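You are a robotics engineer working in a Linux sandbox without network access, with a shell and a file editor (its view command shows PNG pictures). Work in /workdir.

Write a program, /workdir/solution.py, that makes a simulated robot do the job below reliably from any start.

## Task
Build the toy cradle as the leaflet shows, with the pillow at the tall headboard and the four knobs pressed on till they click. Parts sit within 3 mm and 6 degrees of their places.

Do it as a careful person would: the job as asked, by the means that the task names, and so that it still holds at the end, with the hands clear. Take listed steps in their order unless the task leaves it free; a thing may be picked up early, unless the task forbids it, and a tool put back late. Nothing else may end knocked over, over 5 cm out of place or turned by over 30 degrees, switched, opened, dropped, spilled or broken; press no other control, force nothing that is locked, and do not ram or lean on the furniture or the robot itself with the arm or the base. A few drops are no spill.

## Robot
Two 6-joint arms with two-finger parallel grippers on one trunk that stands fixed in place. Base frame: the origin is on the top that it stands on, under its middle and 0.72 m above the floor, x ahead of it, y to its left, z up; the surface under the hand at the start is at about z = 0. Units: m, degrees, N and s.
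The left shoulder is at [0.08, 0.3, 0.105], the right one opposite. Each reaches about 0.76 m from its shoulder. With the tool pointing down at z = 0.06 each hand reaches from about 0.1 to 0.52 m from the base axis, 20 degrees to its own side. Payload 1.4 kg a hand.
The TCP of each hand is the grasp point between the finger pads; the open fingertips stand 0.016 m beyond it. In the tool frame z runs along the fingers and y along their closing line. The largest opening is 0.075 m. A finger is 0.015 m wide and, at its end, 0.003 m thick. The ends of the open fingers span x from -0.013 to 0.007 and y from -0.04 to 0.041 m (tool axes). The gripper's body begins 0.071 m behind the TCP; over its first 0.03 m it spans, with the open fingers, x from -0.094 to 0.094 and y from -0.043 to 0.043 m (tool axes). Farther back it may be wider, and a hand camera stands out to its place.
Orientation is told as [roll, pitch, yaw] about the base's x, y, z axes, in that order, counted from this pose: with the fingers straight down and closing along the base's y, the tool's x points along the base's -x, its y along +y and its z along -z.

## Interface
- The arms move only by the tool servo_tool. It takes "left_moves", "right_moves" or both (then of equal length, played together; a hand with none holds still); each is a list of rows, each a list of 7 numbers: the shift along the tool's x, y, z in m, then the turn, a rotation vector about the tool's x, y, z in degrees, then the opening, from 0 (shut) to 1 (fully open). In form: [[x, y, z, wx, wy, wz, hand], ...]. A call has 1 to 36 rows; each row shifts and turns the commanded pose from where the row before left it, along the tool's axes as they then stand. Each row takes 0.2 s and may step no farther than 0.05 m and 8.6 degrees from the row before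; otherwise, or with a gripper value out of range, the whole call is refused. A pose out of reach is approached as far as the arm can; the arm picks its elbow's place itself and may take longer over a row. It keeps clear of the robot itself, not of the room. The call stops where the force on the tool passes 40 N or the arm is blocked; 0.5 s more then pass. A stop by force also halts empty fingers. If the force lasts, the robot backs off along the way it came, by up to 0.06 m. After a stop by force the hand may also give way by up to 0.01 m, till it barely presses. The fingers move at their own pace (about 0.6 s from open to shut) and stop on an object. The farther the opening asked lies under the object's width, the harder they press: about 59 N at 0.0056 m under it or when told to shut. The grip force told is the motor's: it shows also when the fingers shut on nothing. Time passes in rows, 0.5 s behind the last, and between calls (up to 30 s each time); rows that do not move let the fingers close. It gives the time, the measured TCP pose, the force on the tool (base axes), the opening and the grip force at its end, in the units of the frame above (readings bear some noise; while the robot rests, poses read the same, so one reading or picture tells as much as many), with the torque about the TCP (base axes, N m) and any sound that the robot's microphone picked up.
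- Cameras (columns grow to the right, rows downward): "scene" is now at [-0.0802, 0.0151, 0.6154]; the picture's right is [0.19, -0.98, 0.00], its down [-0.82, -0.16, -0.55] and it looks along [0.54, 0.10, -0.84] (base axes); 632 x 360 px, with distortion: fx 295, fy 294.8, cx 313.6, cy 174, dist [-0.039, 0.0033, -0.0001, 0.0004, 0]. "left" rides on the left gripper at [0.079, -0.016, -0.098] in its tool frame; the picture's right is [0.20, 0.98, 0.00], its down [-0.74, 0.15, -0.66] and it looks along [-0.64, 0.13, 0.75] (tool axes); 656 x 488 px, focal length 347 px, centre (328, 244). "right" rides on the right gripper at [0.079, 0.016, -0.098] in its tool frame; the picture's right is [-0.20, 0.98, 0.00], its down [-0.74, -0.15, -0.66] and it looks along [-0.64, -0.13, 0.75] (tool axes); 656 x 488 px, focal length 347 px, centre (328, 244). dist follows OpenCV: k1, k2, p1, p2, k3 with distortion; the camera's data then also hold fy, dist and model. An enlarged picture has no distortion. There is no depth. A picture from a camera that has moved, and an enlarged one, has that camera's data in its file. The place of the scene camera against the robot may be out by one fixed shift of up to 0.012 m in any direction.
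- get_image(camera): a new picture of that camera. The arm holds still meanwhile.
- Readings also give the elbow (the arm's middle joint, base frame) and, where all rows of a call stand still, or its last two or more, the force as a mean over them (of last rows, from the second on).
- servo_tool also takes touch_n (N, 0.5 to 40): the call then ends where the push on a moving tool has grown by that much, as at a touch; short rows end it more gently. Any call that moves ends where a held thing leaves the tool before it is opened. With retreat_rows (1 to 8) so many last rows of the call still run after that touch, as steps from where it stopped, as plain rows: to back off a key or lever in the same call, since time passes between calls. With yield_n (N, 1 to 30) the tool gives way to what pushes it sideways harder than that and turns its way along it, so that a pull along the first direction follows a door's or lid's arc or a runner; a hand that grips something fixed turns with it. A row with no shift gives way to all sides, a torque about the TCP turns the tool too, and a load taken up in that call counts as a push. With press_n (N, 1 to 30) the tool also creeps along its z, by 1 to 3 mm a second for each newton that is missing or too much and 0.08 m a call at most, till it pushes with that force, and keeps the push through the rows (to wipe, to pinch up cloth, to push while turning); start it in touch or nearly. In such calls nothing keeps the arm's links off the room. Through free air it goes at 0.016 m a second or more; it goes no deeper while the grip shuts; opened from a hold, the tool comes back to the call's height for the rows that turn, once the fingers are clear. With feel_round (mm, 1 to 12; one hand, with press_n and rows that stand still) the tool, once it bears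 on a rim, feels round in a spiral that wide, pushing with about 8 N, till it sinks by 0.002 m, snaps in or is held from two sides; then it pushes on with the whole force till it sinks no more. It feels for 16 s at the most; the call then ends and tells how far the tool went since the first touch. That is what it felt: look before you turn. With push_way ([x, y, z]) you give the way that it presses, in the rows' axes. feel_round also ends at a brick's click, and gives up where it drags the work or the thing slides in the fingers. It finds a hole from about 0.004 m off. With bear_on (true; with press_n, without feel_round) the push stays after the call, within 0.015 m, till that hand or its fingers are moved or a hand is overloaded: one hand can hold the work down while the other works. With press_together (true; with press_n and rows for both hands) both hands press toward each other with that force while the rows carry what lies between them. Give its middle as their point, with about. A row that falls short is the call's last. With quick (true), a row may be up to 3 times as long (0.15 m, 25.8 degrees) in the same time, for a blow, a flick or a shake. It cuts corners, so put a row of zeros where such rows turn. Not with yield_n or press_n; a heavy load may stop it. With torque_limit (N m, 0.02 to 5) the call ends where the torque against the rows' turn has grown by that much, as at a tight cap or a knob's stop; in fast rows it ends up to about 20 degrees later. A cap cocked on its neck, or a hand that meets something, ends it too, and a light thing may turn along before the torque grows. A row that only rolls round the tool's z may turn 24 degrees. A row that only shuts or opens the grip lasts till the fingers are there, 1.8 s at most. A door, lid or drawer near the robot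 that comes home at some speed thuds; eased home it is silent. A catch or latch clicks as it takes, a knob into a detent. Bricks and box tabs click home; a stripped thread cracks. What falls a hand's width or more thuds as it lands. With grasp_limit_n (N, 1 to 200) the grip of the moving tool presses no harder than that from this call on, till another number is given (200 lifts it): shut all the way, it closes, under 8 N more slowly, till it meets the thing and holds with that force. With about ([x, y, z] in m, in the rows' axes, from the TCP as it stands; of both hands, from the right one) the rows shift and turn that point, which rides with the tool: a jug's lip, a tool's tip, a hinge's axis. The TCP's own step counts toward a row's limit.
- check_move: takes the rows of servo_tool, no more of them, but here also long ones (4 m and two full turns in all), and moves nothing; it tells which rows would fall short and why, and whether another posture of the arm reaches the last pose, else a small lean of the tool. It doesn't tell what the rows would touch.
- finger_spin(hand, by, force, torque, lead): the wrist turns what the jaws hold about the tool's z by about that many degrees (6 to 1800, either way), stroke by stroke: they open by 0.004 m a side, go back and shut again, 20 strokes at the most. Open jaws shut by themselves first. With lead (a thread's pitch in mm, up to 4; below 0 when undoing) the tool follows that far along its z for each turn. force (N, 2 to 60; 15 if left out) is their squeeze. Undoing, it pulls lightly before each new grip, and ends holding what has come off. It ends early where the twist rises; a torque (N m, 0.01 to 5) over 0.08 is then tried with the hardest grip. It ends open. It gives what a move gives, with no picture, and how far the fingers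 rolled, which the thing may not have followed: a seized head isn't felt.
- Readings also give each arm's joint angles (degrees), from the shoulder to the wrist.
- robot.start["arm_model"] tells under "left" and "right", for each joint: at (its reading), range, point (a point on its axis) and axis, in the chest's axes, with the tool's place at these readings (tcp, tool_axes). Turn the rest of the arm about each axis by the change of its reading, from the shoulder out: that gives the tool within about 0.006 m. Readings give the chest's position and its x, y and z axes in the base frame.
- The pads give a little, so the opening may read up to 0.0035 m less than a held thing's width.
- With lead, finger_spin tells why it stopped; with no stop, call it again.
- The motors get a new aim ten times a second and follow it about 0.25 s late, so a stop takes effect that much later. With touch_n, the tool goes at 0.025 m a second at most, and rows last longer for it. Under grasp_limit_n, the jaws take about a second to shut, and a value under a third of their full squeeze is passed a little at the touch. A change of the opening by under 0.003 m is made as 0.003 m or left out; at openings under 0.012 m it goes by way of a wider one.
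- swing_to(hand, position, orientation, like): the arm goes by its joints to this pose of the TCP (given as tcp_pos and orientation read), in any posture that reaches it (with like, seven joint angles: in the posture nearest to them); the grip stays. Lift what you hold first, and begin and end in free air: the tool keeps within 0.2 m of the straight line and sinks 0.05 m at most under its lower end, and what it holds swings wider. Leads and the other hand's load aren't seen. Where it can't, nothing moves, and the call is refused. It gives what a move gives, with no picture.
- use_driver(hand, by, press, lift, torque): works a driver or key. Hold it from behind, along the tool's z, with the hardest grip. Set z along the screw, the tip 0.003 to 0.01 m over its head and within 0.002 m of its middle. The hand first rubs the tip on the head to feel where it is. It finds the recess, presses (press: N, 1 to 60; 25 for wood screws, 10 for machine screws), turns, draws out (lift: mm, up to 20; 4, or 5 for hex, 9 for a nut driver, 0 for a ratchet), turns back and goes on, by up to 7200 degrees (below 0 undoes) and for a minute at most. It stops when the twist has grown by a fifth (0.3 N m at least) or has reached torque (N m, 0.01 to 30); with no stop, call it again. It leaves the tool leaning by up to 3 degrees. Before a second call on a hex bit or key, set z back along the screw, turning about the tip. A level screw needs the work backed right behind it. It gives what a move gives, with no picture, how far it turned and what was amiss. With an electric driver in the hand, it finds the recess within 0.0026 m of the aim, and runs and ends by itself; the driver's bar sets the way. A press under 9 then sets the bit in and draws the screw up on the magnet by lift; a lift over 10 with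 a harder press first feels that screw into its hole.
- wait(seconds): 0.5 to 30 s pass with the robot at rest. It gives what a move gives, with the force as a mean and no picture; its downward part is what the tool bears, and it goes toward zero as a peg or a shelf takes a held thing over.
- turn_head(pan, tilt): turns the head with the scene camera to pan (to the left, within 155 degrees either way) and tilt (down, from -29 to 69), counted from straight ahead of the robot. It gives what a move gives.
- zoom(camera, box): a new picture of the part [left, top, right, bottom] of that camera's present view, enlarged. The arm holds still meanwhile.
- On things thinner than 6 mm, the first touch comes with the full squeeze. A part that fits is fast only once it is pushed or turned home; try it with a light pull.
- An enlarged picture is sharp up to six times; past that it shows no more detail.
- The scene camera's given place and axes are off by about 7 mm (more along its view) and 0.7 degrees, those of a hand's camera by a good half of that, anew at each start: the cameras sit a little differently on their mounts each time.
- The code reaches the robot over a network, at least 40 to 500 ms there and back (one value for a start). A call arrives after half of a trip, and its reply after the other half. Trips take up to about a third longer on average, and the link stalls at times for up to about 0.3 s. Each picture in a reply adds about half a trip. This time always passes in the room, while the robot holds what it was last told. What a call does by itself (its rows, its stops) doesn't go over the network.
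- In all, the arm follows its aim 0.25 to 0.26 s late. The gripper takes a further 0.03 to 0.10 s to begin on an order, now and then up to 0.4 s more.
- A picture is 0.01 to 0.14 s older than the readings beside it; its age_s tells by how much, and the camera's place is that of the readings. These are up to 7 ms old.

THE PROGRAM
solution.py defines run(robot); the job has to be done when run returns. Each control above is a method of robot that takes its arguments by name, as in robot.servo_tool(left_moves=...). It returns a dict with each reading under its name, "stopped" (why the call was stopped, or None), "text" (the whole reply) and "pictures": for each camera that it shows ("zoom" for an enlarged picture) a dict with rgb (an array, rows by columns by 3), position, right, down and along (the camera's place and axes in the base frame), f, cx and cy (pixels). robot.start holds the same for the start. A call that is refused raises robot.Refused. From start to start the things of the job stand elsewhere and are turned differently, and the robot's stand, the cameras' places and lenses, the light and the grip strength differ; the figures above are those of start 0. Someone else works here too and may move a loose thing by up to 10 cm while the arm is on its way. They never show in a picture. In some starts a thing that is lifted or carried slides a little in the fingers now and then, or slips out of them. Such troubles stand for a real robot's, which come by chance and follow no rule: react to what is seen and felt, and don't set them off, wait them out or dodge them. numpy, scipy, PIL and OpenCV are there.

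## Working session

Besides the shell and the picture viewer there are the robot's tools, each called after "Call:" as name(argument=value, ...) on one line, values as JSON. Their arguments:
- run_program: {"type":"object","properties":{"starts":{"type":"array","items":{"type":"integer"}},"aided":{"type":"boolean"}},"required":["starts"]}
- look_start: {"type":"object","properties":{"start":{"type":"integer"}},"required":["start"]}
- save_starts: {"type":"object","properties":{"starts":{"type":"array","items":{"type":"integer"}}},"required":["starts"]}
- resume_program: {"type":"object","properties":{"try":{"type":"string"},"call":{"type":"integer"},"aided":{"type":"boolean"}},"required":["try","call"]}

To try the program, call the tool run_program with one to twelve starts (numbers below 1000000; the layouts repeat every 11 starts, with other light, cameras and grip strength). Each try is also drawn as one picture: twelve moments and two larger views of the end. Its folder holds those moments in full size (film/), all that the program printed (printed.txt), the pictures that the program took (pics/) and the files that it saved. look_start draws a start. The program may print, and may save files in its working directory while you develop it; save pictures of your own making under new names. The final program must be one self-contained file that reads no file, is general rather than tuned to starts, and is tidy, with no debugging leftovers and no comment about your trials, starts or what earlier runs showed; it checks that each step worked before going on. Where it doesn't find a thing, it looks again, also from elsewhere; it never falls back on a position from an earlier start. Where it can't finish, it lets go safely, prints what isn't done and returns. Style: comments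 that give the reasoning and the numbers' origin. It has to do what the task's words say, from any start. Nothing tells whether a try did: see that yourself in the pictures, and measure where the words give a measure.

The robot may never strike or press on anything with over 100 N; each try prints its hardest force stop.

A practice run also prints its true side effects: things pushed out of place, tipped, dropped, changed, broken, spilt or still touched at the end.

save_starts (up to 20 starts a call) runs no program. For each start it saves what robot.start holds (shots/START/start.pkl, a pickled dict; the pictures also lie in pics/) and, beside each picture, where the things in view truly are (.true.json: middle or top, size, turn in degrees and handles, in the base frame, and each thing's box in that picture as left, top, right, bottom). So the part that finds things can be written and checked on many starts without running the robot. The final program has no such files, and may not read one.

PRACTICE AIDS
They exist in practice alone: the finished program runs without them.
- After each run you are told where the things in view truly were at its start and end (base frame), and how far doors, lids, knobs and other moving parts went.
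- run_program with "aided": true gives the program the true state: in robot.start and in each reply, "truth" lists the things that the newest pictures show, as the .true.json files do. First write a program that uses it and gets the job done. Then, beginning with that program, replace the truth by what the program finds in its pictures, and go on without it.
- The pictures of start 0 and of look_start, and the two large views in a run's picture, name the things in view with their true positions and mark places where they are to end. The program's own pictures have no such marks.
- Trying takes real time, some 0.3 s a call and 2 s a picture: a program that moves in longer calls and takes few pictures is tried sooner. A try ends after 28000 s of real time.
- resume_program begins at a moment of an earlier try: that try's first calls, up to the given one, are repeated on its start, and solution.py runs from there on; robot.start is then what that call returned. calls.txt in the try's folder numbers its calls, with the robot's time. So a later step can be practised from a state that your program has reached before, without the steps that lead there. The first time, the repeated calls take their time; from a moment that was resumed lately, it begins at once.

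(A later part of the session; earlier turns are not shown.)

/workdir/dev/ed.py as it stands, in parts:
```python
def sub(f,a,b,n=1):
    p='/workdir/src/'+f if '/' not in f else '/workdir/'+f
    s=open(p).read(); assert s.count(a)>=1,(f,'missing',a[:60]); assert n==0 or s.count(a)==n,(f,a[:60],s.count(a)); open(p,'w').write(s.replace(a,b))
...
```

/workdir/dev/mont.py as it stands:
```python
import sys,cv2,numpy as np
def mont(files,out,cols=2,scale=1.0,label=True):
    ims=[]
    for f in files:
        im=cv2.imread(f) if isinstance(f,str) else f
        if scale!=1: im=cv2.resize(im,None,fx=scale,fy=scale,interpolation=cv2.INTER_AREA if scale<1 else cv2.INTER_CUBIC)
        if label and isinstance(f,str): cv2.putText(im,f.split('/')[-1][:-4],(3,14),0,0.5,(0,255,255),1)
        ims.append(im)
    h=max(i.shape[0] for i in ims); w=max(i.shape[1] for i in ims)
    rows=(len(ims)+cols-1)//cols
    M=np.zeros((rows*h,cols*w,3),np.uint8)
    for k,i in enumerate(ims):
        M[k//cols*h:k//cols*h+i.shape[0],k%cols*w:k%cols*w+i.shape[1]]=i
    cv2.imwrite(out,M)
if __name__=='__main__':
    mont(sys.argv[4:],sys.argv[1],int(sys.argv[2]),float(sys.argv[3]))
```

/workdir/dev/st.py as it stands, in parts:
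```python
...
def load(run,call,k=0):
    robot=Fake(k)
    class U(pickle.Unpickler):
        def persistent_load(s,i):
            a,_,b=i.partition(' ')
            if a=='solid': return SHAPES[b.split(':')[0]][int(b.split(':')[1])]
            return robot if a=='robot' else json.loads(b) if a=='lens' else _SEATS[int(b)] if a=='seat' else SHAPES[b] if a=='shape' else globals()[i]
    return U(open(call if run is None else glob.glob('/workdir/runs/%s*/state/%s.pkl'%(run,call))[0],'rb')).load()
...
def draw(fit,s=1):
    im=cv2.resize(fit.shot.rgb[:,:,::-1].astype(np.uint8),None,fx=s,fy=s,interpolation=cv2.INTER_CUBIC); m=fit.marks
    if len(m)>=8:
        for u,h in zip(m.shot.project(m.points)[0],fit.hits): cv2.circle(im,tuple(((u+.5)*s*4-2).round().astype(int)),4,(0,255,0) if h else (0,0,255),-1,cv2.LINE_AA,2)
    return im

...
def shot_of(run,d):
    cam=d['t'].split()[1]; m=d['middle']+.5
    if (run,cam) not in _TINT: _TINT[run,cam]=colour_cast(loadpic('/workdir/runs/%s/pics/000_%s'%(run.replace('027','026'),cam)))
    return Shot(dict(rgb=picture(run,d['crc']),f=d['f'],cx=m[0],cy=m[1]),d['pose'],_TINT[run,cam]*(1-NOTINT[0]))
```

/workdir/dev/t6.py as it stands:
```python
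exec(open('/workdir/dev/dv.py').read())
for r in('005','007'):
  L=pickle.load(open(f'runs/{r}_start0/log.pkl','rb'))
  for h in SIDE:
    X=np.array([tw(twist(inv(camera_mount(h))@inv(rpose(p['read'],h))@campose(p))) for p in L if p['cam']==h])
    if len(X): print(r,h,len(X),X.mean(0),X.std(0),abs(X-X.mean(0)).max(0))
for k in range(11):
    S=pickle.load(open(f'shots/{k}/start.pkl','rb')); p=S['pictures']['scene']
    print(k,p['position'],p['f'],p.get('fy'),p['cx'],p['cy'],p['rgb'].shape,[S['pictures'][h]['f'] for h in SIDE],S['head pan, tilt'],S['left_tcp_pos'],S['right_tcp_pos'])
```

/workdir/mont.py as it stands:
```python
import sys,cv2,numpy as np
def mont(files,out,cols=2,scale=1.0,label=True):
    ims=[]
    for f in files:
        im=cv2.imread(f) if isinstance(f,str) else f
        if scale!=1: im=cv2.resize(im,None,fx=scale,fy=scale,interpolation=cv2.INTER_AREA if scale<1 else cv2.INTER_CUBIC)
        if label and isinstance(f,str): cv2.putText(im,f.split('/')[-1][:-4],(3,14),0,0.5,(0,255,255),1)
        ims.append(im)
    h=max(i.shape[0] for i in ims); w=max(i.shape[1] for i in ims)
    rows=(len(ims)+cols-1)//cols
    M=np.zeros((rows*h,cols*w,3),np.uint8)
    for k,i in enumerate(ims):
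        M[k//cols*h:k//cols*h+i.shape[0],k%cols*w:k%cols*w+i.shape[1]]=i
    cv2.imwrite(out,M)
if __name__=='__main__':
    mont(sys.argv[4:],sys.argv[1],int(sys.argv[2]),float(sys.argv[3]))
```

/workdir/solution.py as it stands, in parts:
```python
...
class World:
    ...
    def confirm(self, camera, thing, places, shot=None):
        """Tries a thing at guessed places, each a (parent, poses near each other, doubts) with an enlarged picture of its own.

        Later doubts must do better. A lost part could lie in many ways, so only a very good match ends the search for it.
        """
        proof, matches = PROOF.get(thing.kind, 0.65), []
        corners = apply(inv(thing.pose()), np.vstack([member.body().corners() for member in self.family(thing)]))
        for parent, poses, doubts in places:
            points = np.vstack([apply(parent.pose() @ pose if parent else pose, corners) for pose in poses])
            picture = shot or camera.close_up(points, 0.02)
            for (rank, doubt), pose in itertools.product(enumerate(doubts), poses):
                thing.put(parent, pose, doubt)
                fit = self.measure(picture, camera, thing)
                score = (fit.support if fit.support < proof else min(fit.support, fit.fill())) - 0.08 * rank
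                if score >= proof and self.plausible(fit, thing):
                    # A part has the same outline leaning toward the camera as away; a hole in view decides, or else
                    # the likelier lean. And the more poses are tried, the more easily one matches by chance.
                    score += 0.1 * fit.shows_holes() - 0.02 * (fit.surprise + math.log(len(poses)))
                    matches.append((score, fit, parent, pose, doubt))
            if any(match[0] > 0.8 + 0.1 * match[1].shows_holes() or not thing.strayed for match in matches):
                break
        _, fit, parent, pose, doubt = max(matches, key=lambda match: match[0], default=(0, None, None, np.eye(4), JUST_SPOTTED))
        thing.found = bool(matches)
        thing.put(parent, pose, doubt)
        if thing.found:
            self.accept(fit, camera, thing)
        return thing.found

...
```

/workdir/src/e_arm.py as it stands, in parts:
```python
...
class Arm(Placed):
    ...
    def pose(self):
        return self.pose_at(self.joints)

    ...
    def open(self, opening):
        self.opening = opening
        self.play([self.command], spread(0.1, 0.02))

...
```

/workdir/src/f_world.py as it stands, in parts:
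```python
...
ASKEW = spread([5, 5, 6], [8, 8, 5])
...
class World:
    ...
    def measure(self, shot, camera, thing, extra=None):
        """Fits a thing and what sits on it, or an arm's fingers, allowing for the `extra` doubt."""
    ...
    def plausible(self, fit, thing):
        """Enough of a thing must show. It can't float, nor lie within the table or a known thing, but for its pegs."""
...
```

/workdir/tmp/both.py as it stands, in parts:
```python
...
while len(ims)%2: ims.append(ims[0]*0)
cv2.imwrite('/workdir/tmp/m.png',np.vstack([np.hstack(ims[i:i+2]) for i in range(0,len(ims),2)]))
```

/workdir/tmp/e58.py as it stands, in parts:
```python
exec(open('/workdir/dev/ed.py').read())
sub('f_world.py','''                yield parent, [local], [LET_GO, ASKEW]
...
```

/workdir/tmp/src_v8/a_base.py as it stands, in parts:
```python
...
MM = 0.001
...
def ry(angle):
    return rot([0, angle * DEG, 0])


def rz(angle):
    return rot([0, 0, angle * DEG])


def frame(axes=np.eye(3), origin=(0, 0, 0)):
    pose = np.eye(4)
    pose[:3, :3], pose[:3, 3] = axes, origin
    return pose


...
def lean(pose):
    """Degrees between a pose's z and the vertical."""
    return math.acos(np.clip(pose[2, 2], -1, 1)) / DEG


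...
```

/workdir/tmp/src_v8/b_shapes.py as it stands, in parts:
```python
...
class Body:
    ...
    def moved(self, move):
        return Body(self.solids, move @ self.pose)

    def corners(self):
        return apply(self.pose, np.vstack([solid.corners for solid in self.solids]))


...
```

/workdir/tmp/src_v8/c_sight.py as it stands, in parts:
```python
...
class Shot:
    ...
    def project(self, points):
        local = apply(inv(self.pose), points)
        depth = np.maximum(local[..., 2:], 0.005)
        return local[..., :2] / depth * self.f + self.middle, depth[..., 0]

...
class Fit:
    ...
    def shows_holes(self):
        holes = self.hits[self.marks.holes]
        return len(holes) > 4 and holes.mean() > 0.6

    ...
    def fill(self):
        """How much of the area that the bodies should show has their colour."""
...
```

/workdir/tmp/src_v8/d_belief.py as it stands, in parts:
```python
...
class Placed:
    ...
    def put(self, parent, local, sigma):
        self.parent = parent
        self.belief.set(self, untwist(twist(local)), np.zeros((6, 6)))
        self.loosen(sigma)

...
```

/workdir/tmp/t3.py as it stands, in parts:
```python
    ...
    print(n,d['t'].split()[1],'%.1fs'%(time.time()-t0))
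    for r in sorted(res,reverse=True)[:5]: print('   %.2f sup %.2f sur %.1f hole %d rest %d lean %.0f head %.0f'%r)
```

```bash
cd /workdir && sed -n 331,640p src/h_job.py
```

```text
        look()
        points = apply(thing.local(), key_points(kind))
        thing.haunts = [haunt for haunt in thing.haunts if haunt[0] is not floor] + [(floor, seat.pose)]
        if kind == "mattress":
            arm.settle(column(arm, goal(), height())[-1])
            look()
            self.descend(arm, goal(), HOVER)
            arm.lower(self.home_in(arm, goal, points, HOVER, 0.8 * MM, look))
            self.release(arm, thing, floor, seat.pose, LET_FALL)
        else:
            self.descend(arm, goal(), 1.5 * HOVER)
            for _ in range(4):
                clicks = arm.clicks
                arm.lower(self.home_in(arm, goal, points, HOVER, 0.5 * MM, look) + 5 * MM)
                if height() > ENTRY[kind] - 3 * MM:
                    # A peg may stick on its chamfer, as friction keeps the joints from giving way. Rocking frees them.
                    arm.shake(arm.aim(goal(ENTRY[kind] - 5 * MM)), [0.9] * 6)
                if height() < ENTRY[kind] - 3 * MM:
                    break
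                arm.glide([arm.raised(arm.joints, 1.5 * HOVER)])
                floor.loosen(NUDGED)
                thing.loosen(2 * GRIPPED)
                self.misses += 1
            else:
                raise Setback("the " + kind + " didn't find its seat")
            self.sink(arm, goal, height)
            # The wrist is too weak to press a knob that is held from the side; that one gets a new grip on its peg.
            if kind == "knob" and thing.grip.from_above():
                return self.press(arm, thing, seat, clicks)
            arm.relax()
            self.release(arm, thing, floor, seat.pose @ frame(turn[:3, :3]), LET_GO)
        floor.loosen(NUDGED)
        return self.check_seat(arm, thing, seat)

    def sink(self, arm, goal, height):
        """Goes straight down to the seat and a little beyond, rocking the joints so that none sticks.

        A rail may hang on the peg of a leaning spindle; small shifts to all sides then let it find the hole.
        """
        for left in np.linspace(height(), -1.5 * MM, 2 + int(height() / (3 * MM)))[1:]:
            arm.shake(arm.aim(goal(left)), [0.9, 0.9])
        for turn in range(0, 360, 90):
            if height() > 3 * MM:
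                arm.shake(arm.aim(shift(*rz(turn) @ [3 * MM, 0, 0]) @ goal(-1.5 * MM)), [1.2, 1.2, 1.0, 1.0])
        if height() > 4 * MM:
            raise Setback("a part sticks above its seat")

    def press(self, arm, thing, seat, clicks):
        """Pushes a knob on, ever harder till it clicks, which tells more than a picture would, and lets go.

        The knobs stand beyond the rockers' flat soles, so a plumb push would rock the cradle. This one
        slants toward the soles, and steers against whatever sideways drift is left.
        """
        rest, start = arm.joints + arm.sag, apply(arm.pose(), PINCH)
        way, steering = self.floor.pose()[:3, :3] @ -np.r_[0.14 * np.sign(seat.pose[:2, 3]), 1], np.zeros(3)
        for force in range(6, 46, 2):
            if arm.clicks > clicks:
                break
            arm.play([rest + arm.wind_up(force * way + steering)] * 2)
            steering += 0.2 / MM * (start - apply(arm.pose(), PINCH)) * [1, 1, 0]
        arm.play([rest] * 2)
        if arm.clicks == clicks:
            raise Setback("the knob didn't click")
        arm.relax()
        self.take(thing, seat)
        self.release(arm, thing, self.floor, seat.pose, IN_ITS_HOLE)
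        self.floor.loosen(NUDGED)

    def press_anew(self, thing, seat):
        """Takes hold of a knob that sits loose on its peg, and presses it on."""
        source = Station(self, thing, thing.pose(), False)
        ways = source.ways([grip for grip in GRIPS["knob"] if grip.from_above()])
        if not ways:
            raise Setback("the knob can't be reached from above")
        _, arm, grip = ways[0]
        clicks = arm.clicks
        self.seize(source, arm, grip)
        self.press(arm, thing, seat, clicks)

    def stroke(self, thing, seat):
        """Slides the mattress home under the fingertips, as they can't grip it in the cradle.

        They press lightly, so that the cradle stays put, and go 3 mm farther, as the foam springs back by that.
        """
        way = self.floor.pose()[:3, :3] @ ((seat.pose - thing.local())[:3, 3] * [1, 1, 0])
        way *= min(norm(way) + 3 * MM, 13 * MM) / max(norm(way), MM)
        _, arm, grip = self.stroking(thing, self.floor.pose() @ seat.pose, way)
        self.strokes += 1
        if not arm:
            raise Setback("the mattress can't be reached")

        def goal():
            return shift(*-way / 2) @ self.floor.pose() @ seat.pose @ grip.hold

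        def look():
            self.look([arm.camera], [(self.floor, (NUDGED,))])

        arm.opening = grip.opening
        self.approach(arm, goal(), 0.11, self.floor)
        look()
        self.descend(arm, goal(), HOVER)
        arm.lower(self.home_in(arm, goal, np.array([[0, 0, FINGERTIP]]), HOVER, MM, look))
        rest, end, force = arm.joints, apply(arm.pose(), PINCH) + way - [0, 0, MM], np.array([0, 0, -3.5])
        for _ in range(12):
            arm.shake(rest + arm.wind_up(force), [0.8, 0.8])
            left = end - apply(arm.pose(), PINCH)
            if left @ way < 0.3 * MM * norm(way):
                break
            force = np.clip(force + 0.2 / MM * left, -6, [6, 6, -3])
        arm.relax()
        self.ascend(arm)
        thing.put(self.floor, seat.pose, LET_FALL)
        self.check_seat(arm, thing, seat)

    def misfit(self, thing, seat):
        """How far a part lies from its seat, as a share of the 3 mm and 6 degrees allowed."""
        offs = [twist(inv(seat.pose @ frame(rz(spin))) @ thing.local()) for spin in SPINS[thing.kind]]
        turns = [1, 1, thing.kind not in TURNED]
        return min(max(norm(off[:3]) / (3 * MM), norm(off[3:] * turns) / (6 * DEG)) for off in offs)

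    def allowance(self, thing):
        """The misfit at which a part sits. The mattress is the hardest to measure, and a stroke may not better it."""
        return (0.62, 0.62, SITS, SITS, 0.9, 0.9, 1.2)[self.strokes] if thing.kind == "mattress" else SITS

    def check_seat(self, arm, thing, seat):
        """A doubtful part gets a second look with the arm out of the way.

        So does the mattress, whose shaded sides would let it pass for askew; that is tried only if it isn't seen flat.
        """
        floor, mattress = (self.floor, (NUDGED, SHOVED)), thing.kind == "mattress"
        pair = [floor, (thing, () if mattress else (ASKEW,))]
        seen = self.look([arm.camera, self.scene], pair)[1]
        if not seen or mattress or self.misfit(thing, seat) > 0.6:
            self.park(arm)
            thing.loosen(LET_FALL * mattress)
            seen = self.look([self.scene], pair)[1] or self.look([self.scene], [floor, (thing, (ASKEW, 2 * ASKEW))])[1] or seen
        if not seen:
            raise lose(thing)
        if thing.kind == "knob" or self.misfit(thing, seat) > self.allowance(thing):
            raise Setback("the " + thing.kind + " doesn't sit right")
        self.take(thing, seat)

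    def take(self, thing, seat):
        """Counts a part as built in. Pegs hold it more exactly than any picture tells."""
        thing.seat = seat
        if thing.kind != "mattress":
            spin = heading((inv(seat.pose) @ thing.local())[:3, 0])
            thing.put(self.floor, seat.pose @ frame(rz(180 * round(spin / 180))), IN_ITS_HOLE)

    # ---- the whole

    def open_seats(self, step):
        """A step's free seats, the farthest first, so that none is reached over."""
        taken = [thing.seat for thing in self.sought]
        return sorted((seat for seat in step if seat not in taken), key=lambda seat: -norm((self.floor.pose() @ seat.pose)[:2, 3]))

    def targets(self, thing, seats):
        return [Station(self, thing, self.floor.pose() @ seat.pose, True) for seat in seats]

    def moves(self, things, seats):
        return [Move(Station(self, thing, thing.pose(), False), target) for thing in things for target in self.targets(thing, seats)]

    def choose_head_end(self):
        """The floor's ends are alike, so the headboard goes where boards and mattress are best got in."""
        costs = []
        for _ in range(2):
            self.floor.put(None, self.floor.pose() @ frame(rz(180)), NUDGED)
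            costs.append(sum(min([limit] + [move.cost for move in self.moves(self.of_kind(STEPS[step][0].kind), STEPS[step])])
                             for step, limit in ((0, 50), (1, 50), (3, 8))))
        if costs[0] < costs[1]:
            self.floor.put(None, self.floor.pose() @ frame(rz(180)), NUDGED)

    def deliver(self, thing, seats):
        """Fits a held part into the first seat that it can reach as it is held; failing that, it needs a new grip."""
        arm, grip, targets = thing.parent, as_held(thing), self.targets(thing, seats)
        seat = next((seat for seat, target in zip(seats, targets) if target.best(arm, grip)[0] < math.inf), None)
        self.fumbles += 1
        if seat and self.fumbles < 6 and self.misses < 8:
            self.fit_in(arm, thing, seat)
        else:
            self.put_aside(thing, targets)

    def fetch(self, things, seats):
        """Picks up the one of these parts that is easiest to bring, if need be to put it down for another grip."""
        moves = self.moves(things, seats)
        move = min(moves, key=lambda move: move.cost)
        source = move.source
        if move.cost > (20 if source.thing.parent else 5):
            self.park(*self.arms)
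            targets = [other.target for other in moves if other.source.thing is source.thing]
            cost, arm, grip, spot = self.stopover(source.thing, source.ways(GRIPS[source.thing.kind]), targets, self.scene.whole())
            if cost + 2 < move.cost:
                self.pick(source, arm, grip)
                self.set_down(arm, source.thing, spot)
                return True
        if move.cost < math.inf:
            self.pick(source, move.arm, move.grip)
            self.deliver(source.thing, [seats[moves.index(move) % len(seats)]])
        return move.cost < math.inf

    def advance(self, step):
        """Does the next thing toward filling a seat of this step."""
        kind = step[0].kind
        needed = [thing for thing in self.sought if not thing.found and thing.kind in ("floor", "holder", kind)]
        if needed:
            self.find(needed)
        if not self.floor.found:
            raise DeadEnd("the cradle's floor isn't to be seen")
        seats, spare = self.open_seats(step), [thing for thing in self.of_kind(kind) if not thing.seat]
        for thing in spare:
            if thing.held():
                with contextlib.suppress(Setback):
                    self.check_hold(thing.parent, thing)
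                return self.deliver(thing, seats) if thing.held() else None
            if thing.parent is self.floor:
                seat = min(seats, key=lambda seat: self.misfit(thing, seat))
                if kind == "knob" and self.misfit(thing, seat) < 1.7:
                    return self.press_anew(thing, seat)
                if self.misfit(thing, seat) <= self.allowance(thing):
                    return self.take(thing, seat)
                if kind == "mattress" and self.misfit(thing, seat) < 4 and self.strokes < 6:
                    return self.stroke(thing, seat)
        # A part on its side needs the most room, so it goes first, to whichever seat suits it.
        lying, standing = [thing for thing in spare if thing.lies()], [thing for thing in spare if not thing.lies()]
        if not any(things and places and self.fetch(things, places)
                   for things, places in ((lying, seats), (standing, seats[:1]), (standing, seats[1:]))):
            for thing in spare:
                if thing.strayed:
                    self.inspect(thing)
            raise DeadEnd("there is no way to bring the " + kind if spare else "no " + kind + " is to be seen")

    def back_off(self):
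        """After a setback: lifts the hands clear, and notes what they no longer hold."""
        for arm in self.arms:
            arm.relax()
            thing = self.in_hand(arm)
            if thing and not thing.grip.holds(arm.width):
                lose(thing)
            self.ascend(arm)

    def persist(self, task, done, tries):
        """Repeats a task till something is done; gives the last trouble if it never is, or at the third dead end."""
        trouble, dead_ends = "it took too many tries", 0
        for _ in range(tries):
            try:
                task()
                if done():
                    return None
            except (Setback, self.robot.Refused) as setback:
                trouble, dead_ends = str(setback), dead_ends + isinstance(setback, DeadEnd)
                with contextlib.suppress(Setback, self.robot.Refused):
                    self.back_off()
                if dead_ends == 3:
                    break
        return trouble

    def assemble(self):
        """Fills the seats in the leaflet's order; gives the trouble that stopped it, if any."""
        for step in STEPS:
            while self.open_seats(step):
                count, self.tried, self.misses, self.strokes = len(self.open_seats(step)), [], 0, 0
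                trouble = self.persist(lambda: self.advance(step), lambda: len(self.open_seats(step)) < count, 20)
                if trouble:
                    return trouble
        return None

    def withdraw(self):
        for thing in self.things:
            if thing.held():
                self.put_aside(thing)
        self.park(*self.arms)

    def audit(self):
        """A last look at the cradle, with the arms away; names the parts that are missing or out of place."""
        faults = [seat.kind + " not fitted" for step in STEPS for seat in self.open_seats(step)]
        built = [thing for thing in self.things if thing.seat]
        if built:
            shot = self.close_up(self.scene, self.floor)
            self.see(shot, self.scene, self.floor, (NUDGED, SHOVED))
            for thing in built:
                thing.loosen(spread(0.7, 1))
                if self.see(shot, self.scene, thing) == 0 or self.misfit(thing, thing.seat) > 1:
                    faults.append(thing.kind + " seems out of place")
        return faults

    def finish(self, trouble=None):
        trouble = trouble or self.assemble()
        self.persist(self.withdraw, lambda: True, 4)
        faults = self.audit()
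        print("Not done: " + ", ".join(faults) + ("; " + trouble if trouble else "") if faults else "The cradle is built.")

    def build(self):
        trouble = self.persist(self.survey, lambda: self.floor.found, 3)
        if not trouble:
            self.choose_head_end()
        self.finish(trouble and "the cradle's floor wasn't found")


def run(robot):
    Builder(robot).build()
```

```bash
cd /workdir && cat tmp/t6.py; cat dev/st.py; cat dev/hook.py | head -120; cat sm
```

```text
exec(open('/workdir/dev/off.py').read()); exec(open('/workdir/dev/st.py').read())
def gg(g): h=g.hold; return '%.0f@%s'%(math.acos(np.clip(-h[2,2],-1,1))/DEG*(1 if h[2,0]<0 else -1),(apply(h,[0,0,FINGERTIP])*1000).round())
run='045_start30'; w=load(run,584); t=[t for t in w.sought if t.kind=='knob' and not t.found][0]; w.tried=[]
o=shot_of(run,load(None,'/workdir/runs/%s/fits/436.pkl'%run)); o.pose=w.scene.pose()
z=shot_of(run,load(None,'/workdir/runs/%s/fits/440.pkl'%run))
t0=time.time(); print(w.confirm(w.scene,t,w.hideouts(o,t),z),t.body().corners().mean(0)*1000,lean(t.pose()),t.parent,time.time()-t0)
s=Station(w,t,t.pose(),False); print([('%.1f'%c,a.hand,gg(g)) for c,a,g in s.ways(GRIPS['knob'])][:6]); print([m.cost for m in w.moves([t],w.open_seats(STEPS[5]))])
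# offline access to saved states: exec after off.py
import io
_SEATS=sum(STEPS,[])
def load(run,call,k=0):
    robot=Fake(k)
    class U(pickle.Unpickler):
        def persistent_load(s,i):
            a,_,b=i.partition(' ')
            if a=='solid': return SHAPES[b.split(':')[0]][int(b.split(':')[1])]
            return robot if a=='robot' else json.loads(b) if a=='lens' else _SEATS[int(b)] if a=='seat' else SHAPES[b] if a=='shape' else globals()[i]
    return U(open(call if run is None else glob.glob('/workdir/runs/%s*/state/%s.pkl'%(run,call))[0],'rb')).load()
def tw(x): return np.r_[x[:3]*1000,x[3:]/DEG]
def draw(fit,s=1):
    im=cv2.resize(fit.shot.rgb[:,:,::-1].astype(np.uint8),None,fx=s,fy=s,interpolation=cv2.INTER_CUBIC); m=fit.marks
    if len(m)>=8:
        for u,h in zip(m.shot.project(m.points)[0],fit.hits): cv2.circle(im,tuple(((u+.5)*s*4-2).round().astype(int)),4,(0,255,0) if h else (0,0,255),-1,cv2.LINE_AA,2)
    return im

import zlib,os
_CRC={}
def picture(run,crc):
    d='/workdir/runs/'+run
    if run not in _CRC:
        if not os.path.exists(d+'/crc.json'): json.dump({zlib.crc32(np.ascontiguousarray(cv2.imread(f)[:,:,::-1]).tobytes()):f for f in glob.glob(d+'/pics/*.png')},open(d+'/crc.json','w'))
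        _CRC[run]=json.load(open(d+'/crc.json'))
    return cv2.imread(_CRC[run][str(crc)])[:,:,::-1].copy()
def refit(run,n,prior=None):
    d=load(None,'/workdir/runs/%s/fits/%03d.pkl'%(run,n)); m=d['middle']+.5
    s=shot_of(run,d)
    return Fit(s,d['bodies'],d['others'],d['anchor'],d['prior'] if prior is None else prior),d

_TINT={}; NOTINT=[0]
def shot_of(run,d):
    cam=d['t'].split()[1]; m=d['middle']+.5
    if (run,cam) not in _TINT: _TINT[run,cam]=colour_cast(loadpic('/workdir/runs/%s/pics/000_%s'%(run.replace('027','026'),cam)))
    return Shot(dict(rgb=picture(run,d['crc']),f=d['f'],cx=m[0],cy=m[1]),d['pose'],_TINT[run,cam]*(1-NOTINT[0]))
# dev instrumentation, appended by build.py in dev builds only
import time as _t, pickle as _p, traceback as _tb, os as _os
np.set_printoptions(precision=2,suppress=True,linewidth=200)
_CPU=_t.process_time()+700; _LOG=None; _N=[0]; _CALL=[0]; _CLOCK=[0]
def say(*a):
    global _LOG
    if _LOG is None: _LOG=open('log.txt','w')
    print('%4d'%_CALL[0],*a,file=_LOG,flush=True)
def tw(x): return np.r_[x[:3]*1000,x[3:]/DEG]
def brief(P): return '(%.1f %.1f %.1f yaw %.1f lean %.1f)'%(*(P[:3,3]*1000),heading(P[:3,0]),lean(P))
def label(t): return getattr(t,'kind',None) or getattr(t,'hand',None) or getattr(t,'name','?')
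def _draw(fit,txt):
    im=fit.shot.rgb[:,:,::-1].astype(np.uint8).copy(); m=fit.marks
    if len(m)>=8:
        for u,h in zip(m.shot.project(m.points)[0],fit.hits): cv2.circle(im,tuple((u*4).round().astype(int)),4,(0,255,0) if h else (0,0,255),-1,cv2.LINE_AA,2)
    cv2.putText(im,txt,(3,im.shape[0]-6),0,0.5,(0,255,255),1); _os.makedirs('fits',exist_ok=True); cv2.imwrite('fits/%03d.jpg'%_N[0],im,[1,80])
def _wrap(cls,name,after=None,before=None):
    f=getattr(cls,name)
    def g(*a,**k):
        try:
            if before: before(*a,**k)
        except Exception: say('HOOKERR',_tb.format_exc())
        try: r=f(*a,**k)
        except Exception as e:
            if not getattr(e,'_said',0): e._said=1; say('!!',name,type(e).__name__,e, '' if isinstance(e,Setback) else _tb.format_exc())
            raise
        try:
            if after: after(r,*a,**k)
        except Exception: say('HOOKERR',_tb.format_exc())
        return r
    setattr(cls,name,g)
def _m(fit,w,shot,cam,thing,extra=None):
    _N[0]+=1; t='#%d %s sees %s n=%d sup %.2f fill %.2f sur %.1f%s'%(_N[0],cam.name,label(thing),len(fit.marks),fit.support,fit.fill(),fit.surprise,'' if extra is None else ' +%.0f'%(extra[0]*1000))
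    say('     ',t,tw(fit.twist)); _draw(fit,t); _keep(fit,t)
import zlib as _z
_wrap(Shot,'__init__',lambda r,s,p,pose,t: setattr(s,'crc',_z.crc32(np.ascontiguousarray(p['rgb']).tobytes())))
def _keep(fit,t):
    s=fit.shot; _P(open('fits/%03d.pkl'%_N[0],'wb')).dump(dict(t=t,crc=s.crc,f=s.f,middle=s.middle,pose=s.pose,bodies=fit.bodies,others=fit.others,anchor=fit.anchor,prior=fit.prior,twist=fit.twist))
_wrap(World,'measure',_m)
_wrap(World,'see',lambda r,w,s,c,t,*a,**k: r or say('      see ->',r,label(t)))
_wrap(World,'guesses',lambda r,w,s,k,*a,**kk: say('guess',[('%.2f'%sc,brief(p)) for sc,p in r.items()]))
_wrap(World,'seek',lambda r,w,c,o,t,*a,**k: say('seek',t.kind,r,brief(t.pose())))
class _Spy:
    def __init__(s,r): s._r=r; s.truth={}
    def __getattr__(s,n):
        f=getattr(s._r,n)
        if n in('start','Refused'): return f
        def g(**k):
            if _t.process_time()>_CPU: raise RuntimeError('dev limit')
            r=f(**k); _CALL[0]+=1; _CLOCK[0]=r.get('clock',_CLOCK[0])
            odd=[l for l in r['text'].split('\n') if l and not l.startswith(('left_','right_','chest','head pan','clock','left joints allow','right joints allow'))] if n not in('zoom','get_image') else []
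            if odd or r['stopped']: say('   >>',n,r['stopped'],odd)
            if r.get('truth'): s.truth=r['truth']
            return r
        return g
exec(open('/workdir/dev/hook2.py').read())
_run=run
def run(robot):
    t=_t.process_time()
    try: _run(_Spy(robot))
    except Exception as e: say('CRASH',_tb.format_exc()); print('CRASH',repr(e)[:80])
    finally: say('END clock',_CLOCK[0],'cpu %.0f'%(_t.process_time()-t))
#!/usr/bin/env python3
# sm RUN [start]: one line per try plus the anomalies
import sys,glob,re
for d in sorted(glob.glob('/workdir/runs/%s_start%s'%(sys.argv[1],sys.argv[2] if len(sys.argv)>2 else '*')),key=lambda d:int(d.split('start')[1])):
    try: L=open(d+'/log.txt').read().split('\n')
    except: print(d,'no log'); continue
    sits=''.join(l.split()[2][0] for l in L if ' SITS ' in l); mis=[float(L[i-1].split()[2]) for i,l in enumerate(L) if ' SITS ' in l and 'misfit' in L[i-1]]
    print('==',d.split('/')[-1],sits,'worst misfit %.2f'%max(mis+[0]),'snaps',sum('snap' in l for l in L),[l.strip() for l in L if 'END' in l]); last=''; n=0
    for l in L:
        if re.search(r'PICK|FIT|SETDOWN',l): last=' '.join(l.split()[1:5])[:32]
        if re.search(r'!!|>> servo_tool stopped|out of reach|thud|CRASH|HOOKERR|seek \w+ (False|None)|SETDOWN|NOTE',l) and 'snap' not in l:
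            n+=1
            if n<14: print('  ',re.sub(' +',' ',l)[:170],'<',last)
```

```bash
cd /workdir && cat > tmp/t7.py <<'EOF'
exec(open('/workdir/dev/off.py').read()); exec(open('/workdir/dev/st.py').read())
run='045_start30'; w=load(run,584); t=[t for t in w.sought if t.kind=='knob' and not t.found][0]; w.tried=[]
z=shot_of(run,load(None,'/workdir/runs/%s/fits/440.pkl'%run))
print([(getattr(p,'kind',None),(( p.pose()@l if p else l)[:3,3]*1000).round()) for p,l in t.haunts])
parent,local=t.haunts[-1]
ims=[]
for tilt,up in ((30,5),(40,8)):
  for turn in range(0,360,60):
    t.put(parent,local@frame(rz(turn) @ ry(tilt) @ rz(-turn), (0, 0, up * MM)),ASKEW)
    f=w.measure(z,w.scene,t)
    c=np.vstack([b.corners() for b in f.moved()]).mean(0)
    print(tilt,turn,len(f.marks),'sup %.2f fill %.2f sur %.1f'%(f.support,f.fill(),f.surprise),(c*1000).round(),'lean %.0f'%lean(f.pose),w.plausible(f,t),f.shows_holes())
    im=draw(f,1); p=z.project(c)[0].astype(int); ims.append(cv2.resize(im[max(0,p[1]-70):p[1]+70,max(0,p[0]-70):p[0]+70],(280,280)))
cv2.imwrite('tmp/m.png',np.vstack([np.hstack(ims[i:i+4]) for i in (0,4,8)]))
EOF
python3 tmp/t7.py
```

```text
[('floor', array([391., 198., 112.]))]
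30 0 49 sup 0.51 fill 0.83 sur 2.6 [385. 196. 122.] lean 22 True False
30 60 40 sup 0.90 fill 1.00 sur 3.5 [386. 198. 123.] lean 41 True False
30 120 36 sup 0.81 fill 1.00 sur 1.0 [385. 198. 124.] lean 36 True False
30 180 43 sup 0.86 fill 1.00 sur 4.9 [384. 198. 125.] lean 43 True False
30 240 51 sup 0.65 fill 0.87 sur 2.7 [384. 199. 120.] lean 18 True False
30 300 47 sup 0.60 fill 0.86 sur 2.3 [387. 198. 117.] lean 26 True False
40 0 49 sup 0.51 fill 0.81 sur 2.5 [386. 196. 120.] lean 38 True False
40 60 42 sup 0.93 fill 1.00 sur 3.8 [384. 197. 125.] lean 42 True False
40 120 36 sup 0.83 fill 1.00 sur 1.2 [383. 197. 127.] lean 46 True False
40 180 42 sup 0.71 fill 0.92 sur 3.4 [382. 199. 126.] lean 45 True False
40 240 51 sup 0.67 fill 0.86 sur 3.5 [383. 198. 121.] lean 23 True False
40 300 35 sup 0.66 fill 0.88 sur 3.0 [390. 199. 115.] lean 48 True False
```

View /workdir/tmp/m.png

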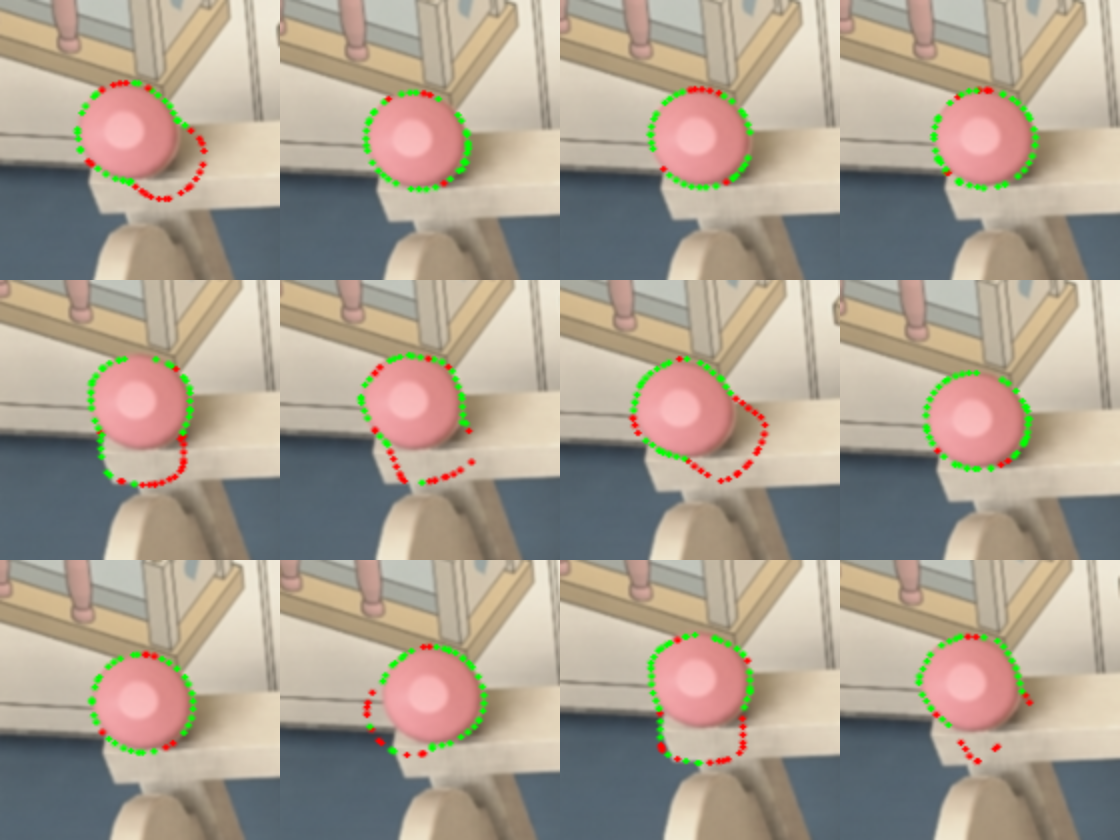

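```bash
cd /workdir && cat > tmp/e59.py <<'EOF'
exec(open('/workdir/dev/ed.py').read())
sub('f_world', '''                    # A part has the same outline leaning toward the camera as away; a hole in view decides, or else
                    # the likelier lean. And the more poses are tried, the more easily one matches by chance.
                    score += 0.1 * fit.shows_holes() - 0.02 * (fit.surprise + math.log(len(poses)))
''', '''                    # A part has the same outline leaning toward the camera as away; a hole in view decides, or else
                    # the likelier lean. The more poses are tried, the more easily one matches by chance, whereas
                    # a match just at a seat is hardly chance.
                    score += 0.1 * fit.shows_holes() - 0.02 * (fit.surprise + math.log(len(poses))) + 0.06 * bool(parent)
''')
EOF
cat dev/ed.py; python3 tmp/e59.py && python3 build.py && python3 tmp/t6.py; awk 'length>120' solution.py | wc -l; awk 'length>130' solution.py | wc -l; cat build.py; cat dev/hook2.py
```

```text
def sub(f,a,b,n=1):
    p='/workdir/src/'+f if '/' not in f else '/workdir/'+f
    s=open(p).read(); assert s.count(a)>=1,(f,'missing',a[:60]); assert n==0 or s.count(a)==n,(f,a[:60],s.count(a)); open(p,'w').write(s.replace(a,b))
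def redo(f,name,text):
    """replace a whole method or function"""
    import re
    p='/workdir/src/'+f.split('/')[-1]; s=open(p).read(); m=list(re.finditer(r'^( {0,4})(def|class) %s\b'%name,s,re.M)); assert len(m)==1,(name,len(m)); m=m[0]; ind=len(m.group(1))
    rest=s[m.end():]; e=re.search(r'\n\n+(?= {0,%d}\S)'%ind,rest); end=m.end()+e.start()+1 if e else len(s)
    open(p,'w').write(s[:m.start()]+text.strip('\n')+'\n'*bool(text)+s[end:])
65
25
import sys,glob
src=''.join(open(f).read() for f in sorted(glob.glob('/workdir/src/*.py'))).rstrip()+'\n'
if len(sys.argv)>1:
    for extra in sys.argv[2:]: src+='\n\n'+open(extra).read()
    src+='\n\n'+open('/workdir/dev/hook.py').read().replace("exec(open('/workdir/dev/hook2.py').read())",open('/workdir/dev/hook2.py').read())
open('/workdir/solution.py','w').write(src); compile(src,'solution.py','exec'); print(src.count('\n'),'lines')
def _tr(w,kind,P):
    T=[t for t in (w.robot.truth or []) if t['name'].endswith(kind)]
    if not T: return ''
    t=min(T,key=lambda t:norm(np.array(t['centre'][:2])-P[:2,3])); return 'TRUE %s yaw %s tilt %s'%(t['centre'],t['yaw'],t.get('tilt'))
def _g(g): h=g.hold; return 'tilt %.0f at %s'%(math.acos(np.clip(-h[2,2],-1,1))/DEG*(1 if h[2,0]<0 else -1),apply(h,[0,0,FINGERTIP])*1000)
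def _note(r,a,reply,s): a.force=np.array(reply.get(a.hand+"_mean force") or reply[a.hand+"_wrist_force"])
_wrap(Arm,'note',_note)
_wrap(Builder,'seize',before=lambda w,s,a,g: say('PICK',s.thing.kind,a.hand,'cost %.1f'%(g.cost+s.best(a,g)[0]),_g(g),brief(s.thing.pose())))
_wrap(Builder,'grasp',lambda r,w,a,t,g,h: say('  grasp w %.1f'%(a.width*1000),'off',tw(twist(t.local()@h))))
def _hi(r,w,a,goal,points,*k):
    miss=apply(a.pose_at(a.raised(a.joints,-r)),points)-apply(goal(),points); t=w.in_hand(a)
    say('  home_in left %.1f miss'%(r*1000),(miss[:,:2]*1000).ravel(),'n',_S[0],*(['hold',tw(twist(shift(*-PINCH)@t.local()@inv(_H[0])@shift(*PINCH)))] if t else []))
_S=[0]; _H=[np.eye(4)]
_wrap(Builder,'grasp',lambda r,w,a,t,g,h: _H.__setitem__(0,t.local()))
_wrap(Builder,'home_in',_hi,lambda *a:_S.__setitem__(0,0))
_wrap(Arm,'settle',lambda r,a,j: (_S.__setitem__(0,_S[0]+1),say('    settle err',a.joints-j)))
_Z=[0]
_wrap(Arm,'lower',lambda r,a,h: say('  lower %.1f went %.1f F'%(h*1000,(_Z[0]-a.pose()[2,3])*1000),a.force),lambda a,h:_Z.__setitem__(0,a.pose()[2,3]))
_wrap(Builder,'sink',lambda r,w,a,g,h: say('  sink h %.1f'%(h()*1000),'off',tw(twist(inv(g(0))@a.pose())),'F',a.force))
_wrap(Builder,'fit_in',before=lambda w,a,t,s: say('FIT',t.kind,s.pose[:3,3]*1000))
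_wrap(Builder,'set_down',before=lambda w,a,t,s: say('SETDOWN',t.kind,brief(s)))
_wrap(Builder,'misfit',lambda r,w,t,s: say('  misfit %.2f'%r,t.kind,tw(twist(inv(s.pose)@t.local()))))
_wrap(Builder,'check_seat')
_wrap(Builder,'fetch'); _wrap(Builder,'press'); _wrap(Builder,'stroke',before=lambda *a: say('FIT stroke'))
_wrap(Builder,'put_aside')
_wrap(Builder,'audit',lambda r,w: say('NOTE audit',r) if r else 0,lambda w: say('AUDIT'))
_wrap(Builder,'take',lambda r,w,t,s: say('SITS',t.kind,'floor',brief(w.floor.pose()),_tr(w,'floor',w.floor.pose()),'|',_tr(w,t.kind,t.pose())))
_wrap(Arm,'wind_up',lambda r,a,f: say('    press',f,'pinch',apply(a.pose(),PINCH)*1000,'F',a.force))
_wrap(Planner,'stopover',lambda r,*a: say('stopover',r[0]))
_wrap(Builder,'back_off')
_wrap(Arm,'shut',lambda r,a,f: say('    shut w %.1f'%(a.width*1000)))
import json as _json
_SEATS=sum(STEPS,[])
_SOL={id(s):'%s:%d'%(k,i) for k,v in SHAPES.items() for i,s in enumerate(v)}
_GR={}
class _P(_p.Pickler):
    def persistent_id(s,o):
        if isinstance(o,_Spy): return 'robot'
        if isinstance(o,Seat): return 'seat %d'%_SEATS.index(o)
        if isinstance(o,Solid) and id(o) in _SOL: return 'solid '+_SOL[id(o)]
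        if isinstance(o,Grip) and id(o) in _GR: return 'grip '+_GR[id(o)]
        if isinstance(o,list) and len(o) and isinstance(o[0],Solid):
            for k,v in SHAPES.items():
                if v is o: return 'shape '+k
        if isinstance(o,type) and globals().get(o.__name__) is o and o.__module__==Arm.__module__: return o.__name__
        if isinstance(o,dict) and 'rgb' in o: return 'lens '+_json.dumps({k:v for k,v in o.items() if k in('f','cx','cy','dist')},default=list)
def _save(w,*a):
    _os.makedirs('state',exist_ok=True); _P(open('state/%d.pkl'%_CALL[0],'wb')).dump(w)
def _load(f,robot):
    class U(_p.Unpickler):
        def persistent_load(s,i):
            a,_,b=i.partition(' ')
            if a=='solid': return SHAPES[b.split(':')[0]][int(b.split(':')[1])]
            return robot if a=='robot' else _json.loads(b) if a=='lens' else _SEATS[int(b)] if a=='seat' else SHAPES[b] if a=='shape' else globals()[i]
    return U(open(f,'rb')).load()
_wrap(Builder,'advance',before=_save)
_run0=run
def run(robot):
    if _os.path.exists('/workdir/dev/resume.txt'):
        r,c=open('/workdir/dev/resume.txt').read().split(); _CALL[0]=int(c)
        w=_load('/workdir/runs/%s/state/%s.pkl'%(r,c),robot); globals().get('RESUME',Builder.finish)(w)
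    else: _run0(robot)Traceback (most recent call last):
  File "/workdir/tmp/e59.py", line 2, in <module>
    sub('f_world', '''                    # A part has the same outline leaning toward the camera as away; a hole in view decides, or else
    ~~~^^^^^^^^^^^^^^^^^^^^^^^^^^^^^^^^^^^^^^^^^^^^^^^^^^^^^^^^^^^^^^^^^^^^^^^^^^^^^^^^^^^^^^^^^^^^^^^^^^^^^^^^^^^^^^^^^^^^^^^^^^^^^^^^^^^
                        # the likelier lean. And the more poses are tried, the more easily one matches by chance.
                        ^^^^^^^^^^^^^^^^^^^^^^^^^^^^^^^^^^^^^^^^^^^^^^^^^^^^^^^^^^^^^^^^^^^^^^^^^^^^^^^^^^^^^^^^^
    ...<4 lines>...
                        score += 0.1 * fit.shows_holes() - 0.02 * (fit.surprise + math.log(len(poses))) + 0.06 * bool(parent)
                        ^^^^^^^^^^^^^^^^^^^^^^^^^^^^^^^^^^^^^^^^^^^^^^^^^^^^^^^^^^^^^^^^^^^^^^^^^^^^^^^^^^^^^^^^^^^^^^^^^^^^^
    ''')
    ^^^^
  File "<string>", line 3, in sub
FileNotFoundError: [Errno 2] No such file or directory: '/workdir/src/f_world'
```

```bash
cd /workdir && sed -i "s/sub('f_world'/sub('f_world.py'/" tmp/e59.py && python3 tmp/e59.py && python3 build.py && python3 tmp/t6.py; cat dev/inject.py; cat runs/045_start30/calls.txt | sed -n 578,588p | cut -c1-200
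```

```text
2113 lines
True [386.04 197.6  123.23] 41.25836039157347 <__main__.Thing object at 0x7f0eecd08ec0> 0.18133187294006348
[('1.3', 'left', '10@[ 0.  0. 10.]'), ('1.4', 'left', '-0@[ 0.  0. 10.]'), ('1.6', 'left', '20@[ 0.  0. 10.]'), ('2.0', 'left', '30@[0. 0. 9.]'), ('2.1', 'left', '-10@[ 0.  0. 10.]'), ('2.4', 'right', '20@[ 0.  0. 10.]')]
[np.float64(1.6529465999478186), np.float64(1.8506689151401226), np.float64(1.645826676414355)]
# dev only: lets parts drop on purpose, to practise the recovery
import os as _o, json as _j
_CFG=_j.load(open('/workdir/dev/inject.json')); _K=_o.getcwd().split('start')[-1]
_DROPS=[list(d) for d in _CFG.get(_K,[])]   # [kind, nth pick of that kind, mm travelled since the grasp]
_PICKS={}; _ARMED=[None]
_adv0=Builder.advance
class _Done(Exception): pass
def _adv(w,step):
    if STEPS.index(step)>=_CFG.get('until',9): print('reached step',STEPS.index(step)); raise _Done()
    return _adv0(w,step)
Builder.advance=_adv
_grasp0=Builder.grasp
def _grasp(w,arm,thing,grip,hold):
    _grasp0(w,arm,thing,grip,hold); _PICKS[thing.kind]=_PICKS.get(thing.kind,0)+1; _ARMED[0]=None
    for d in _DROPS:
        if d[:2]==[thing.kind,_PICKS[thing.kind]]:
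            if d[2]>0: _ARMED[0]=[arm,d[2]*MM,thing]
            else: _LATE[0]=[arm,-d[2]*MM,thing]
Builder.grasp=_grasp
_LATE=[None]; _desc0=Builder.descend
def _desc(w,arm,*a):
    # negative distances count from the end of the carry
    if _LATE[0] and _LATE[0][2].parent is arm: _ARMED[0]=_LATE[0]; _LATE[0]=None
    return _desc0(w,arm,*a)
Builder.descend=_desc
_play0=Arm.play
def _play(a,commands,*p,**k):
    if _ARMED[0] and _ARMED[0][0] is a and _ARMED[0][2].held():
        fine=[c for s,e in zip([a.command]+commands,commands) for c in np.linspace(s,e,2+int(np.abs(e-s).max()/3))[1:]]
        at=forward(a.hand,a.command)[:3,3]
        for i,c in enumerate(fine):
            to=forward(a.hand,c)[:3,3]; _ARMED[0][1]-=norm(to-at); at=to
            if _ARMED[0][1]<0:
                thing=_ARMED[0][2]; _ARMED[0]=None
                _play0(a,fine[:i+1],*p,**k); say('NOTE drop',thing.kind,brief(thing.pose()))
                a.opening=min(0.075,thing.grip.width+8*MM); _play0(a,[a.command]*2); a.opening=0.0; _play0(a,[a.command]*4)
                raise Setback('the held thing left the tool')
        return _play0(a,commands,*p,**k)
    return _play0(a,commands,*p,**k)
Arm.play=_play
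def RESUME(w):
    for t in w.sought:
        if getattr(t,'lost_at',None) is None: t.lost_at=t.pose()
    w.finish()
578 1402.3 s get_image
579 1402.6 s zoom
580 1407.3 s servo_tool
581 1408.5 s servo_tool
582 1410.2 s servo_tool
583 1411.2 s servo_tool
584 1412.2 s servo_tool
585 1417.5 s servo_tool
586 1417.7 s zoom
587 1417.9 s zoom
588 1421.1 s zoom
```

```bash
cd /workdir && echo '{}' > dev/inject.json && echo "045_start30 584" > dev/resume.txt && python3 build.py dev && cp -r src tmp/src_v9
```

```text
2239 lines
```

Call:
resume_program(try="045_start30", call=584, aided=true)

```text
start 30: the program ran to its end; ended at 1985 s after 229 calls; force stops 0; side effects: none; picture: runs/048_start30/film.png
truly, at the start (base frame, m): cradle floor middle [0.34, 0.11, 0.018], turned 92.0 degrees; headboard middle [0.335, 0.409, 0.054], turned -86.0 degrees; footboard middle [0.339, 0.359, 0.053], turned -86.0 degrees; spindle middle [0.312, 0.307, 0.048], turned -86.0 degrees; spindle middle [0.372, 0.311, 0.048], turned -86.0 degrees; spindle middle [0.315, 0.261, 0.048], turned -86.0 degrees; spindle middle [0.375, 0.265, 0.048], turned -86.0 degrees; cradle mattress middle [0.407, -0.217, 0.013], turned 118.0 degrees; cradle rail middle [0.116, 0.15, 0.005], turned 76.0 degrees; cradle rail middle [0.109, -0.07, 0.005], turned -83.0 degrees; cradle knob middle [0.171, -0.059, 0.012], turned 35.0 degrees; cradle knob middle [0.227, -0.192, 0.012], turned 55.0 degrees; cradle knob middle [0.295, -0.304, 0.012], turned 11.0 degrees; cradle knob middle [0.449, -0.331, 0.012], turned 127.0 degrees; peg holder middle [0.34, 0.338, 0.008], turned -86.0 degrees; soother middle [0.388, 0.49, 0.015], turned -90.0 degrees
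truly, at the end (base frame, m): cradle floor middle [0.339, 0.11, 0.018], turned 92.0 degrees; headboard middle [0.336, 0.195, 0.074], turned -88.0 degrees; footboard middle [0.341, 0.026, 0.073], turned -88.0 degrees; spindle middle [0.293, 0.137, 0.068], turned -133.0 degrees; spindle middle [0.385, 0.084, 0.068], turned -118.0 degrees; spindle middle [0.383, 0.14, 0.068], turned -103.0 degrees; spindle middle [0.295, 0.081, 0.068], turned -117.0 degrees; cradle mattress middle [0.338, 0.11, 0.049], turned -88.0 degrees; cradle rail middle [0.293, 0.109, 0.107], turned 92.0 degrees; cradle rail middle [0.383, 0.112, 0.107], turned -88.0 degrees; cradle knob middle [0.296, 0.025, 0.124], turned -65.0 degrees; cradle knob middle [0.381, 0.196, 0.124], turned 121.0 degrees; cradle knob middle [0.386, 0.028, 0.124], turned 58.0 degrees; cradle knob middle [0.291, 0.193, 0.124], turned -171.0 degrees; right doll leg middle [0.22, 0.555, 0.016], turned -90.0 degrees; left doll leg middle [0.296, 0.555, 0.016], turned -90.0 degrees
The cradle is built.
```

```bash
cd /workdir && rm -f dev/resume.txt && ./sm 048 && python3 build.py && awk 'length>120 {print FILENAME": "FNR": "length}' src/*.py | wc -l
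```

```text
== 048_start30 kkk worst misfit 0.00 snaps 3 ['813 END clock 1984.8 cpu 175']
    616 seek knob False (0.0 0.0 0.0 yaw 0.0 lean 0.0) < PICK knob left cost
    616 !! seize Setback the knob isn't where it was  < PICK knob left cost
    651 seek knob False (0.0 0.0 0.0 yaw 0.0 lean 0.0) < PICK knob left cost
    651 !! seize Setback the knob isn't where it was  < PICK knob left cost
2113 lines
50
```

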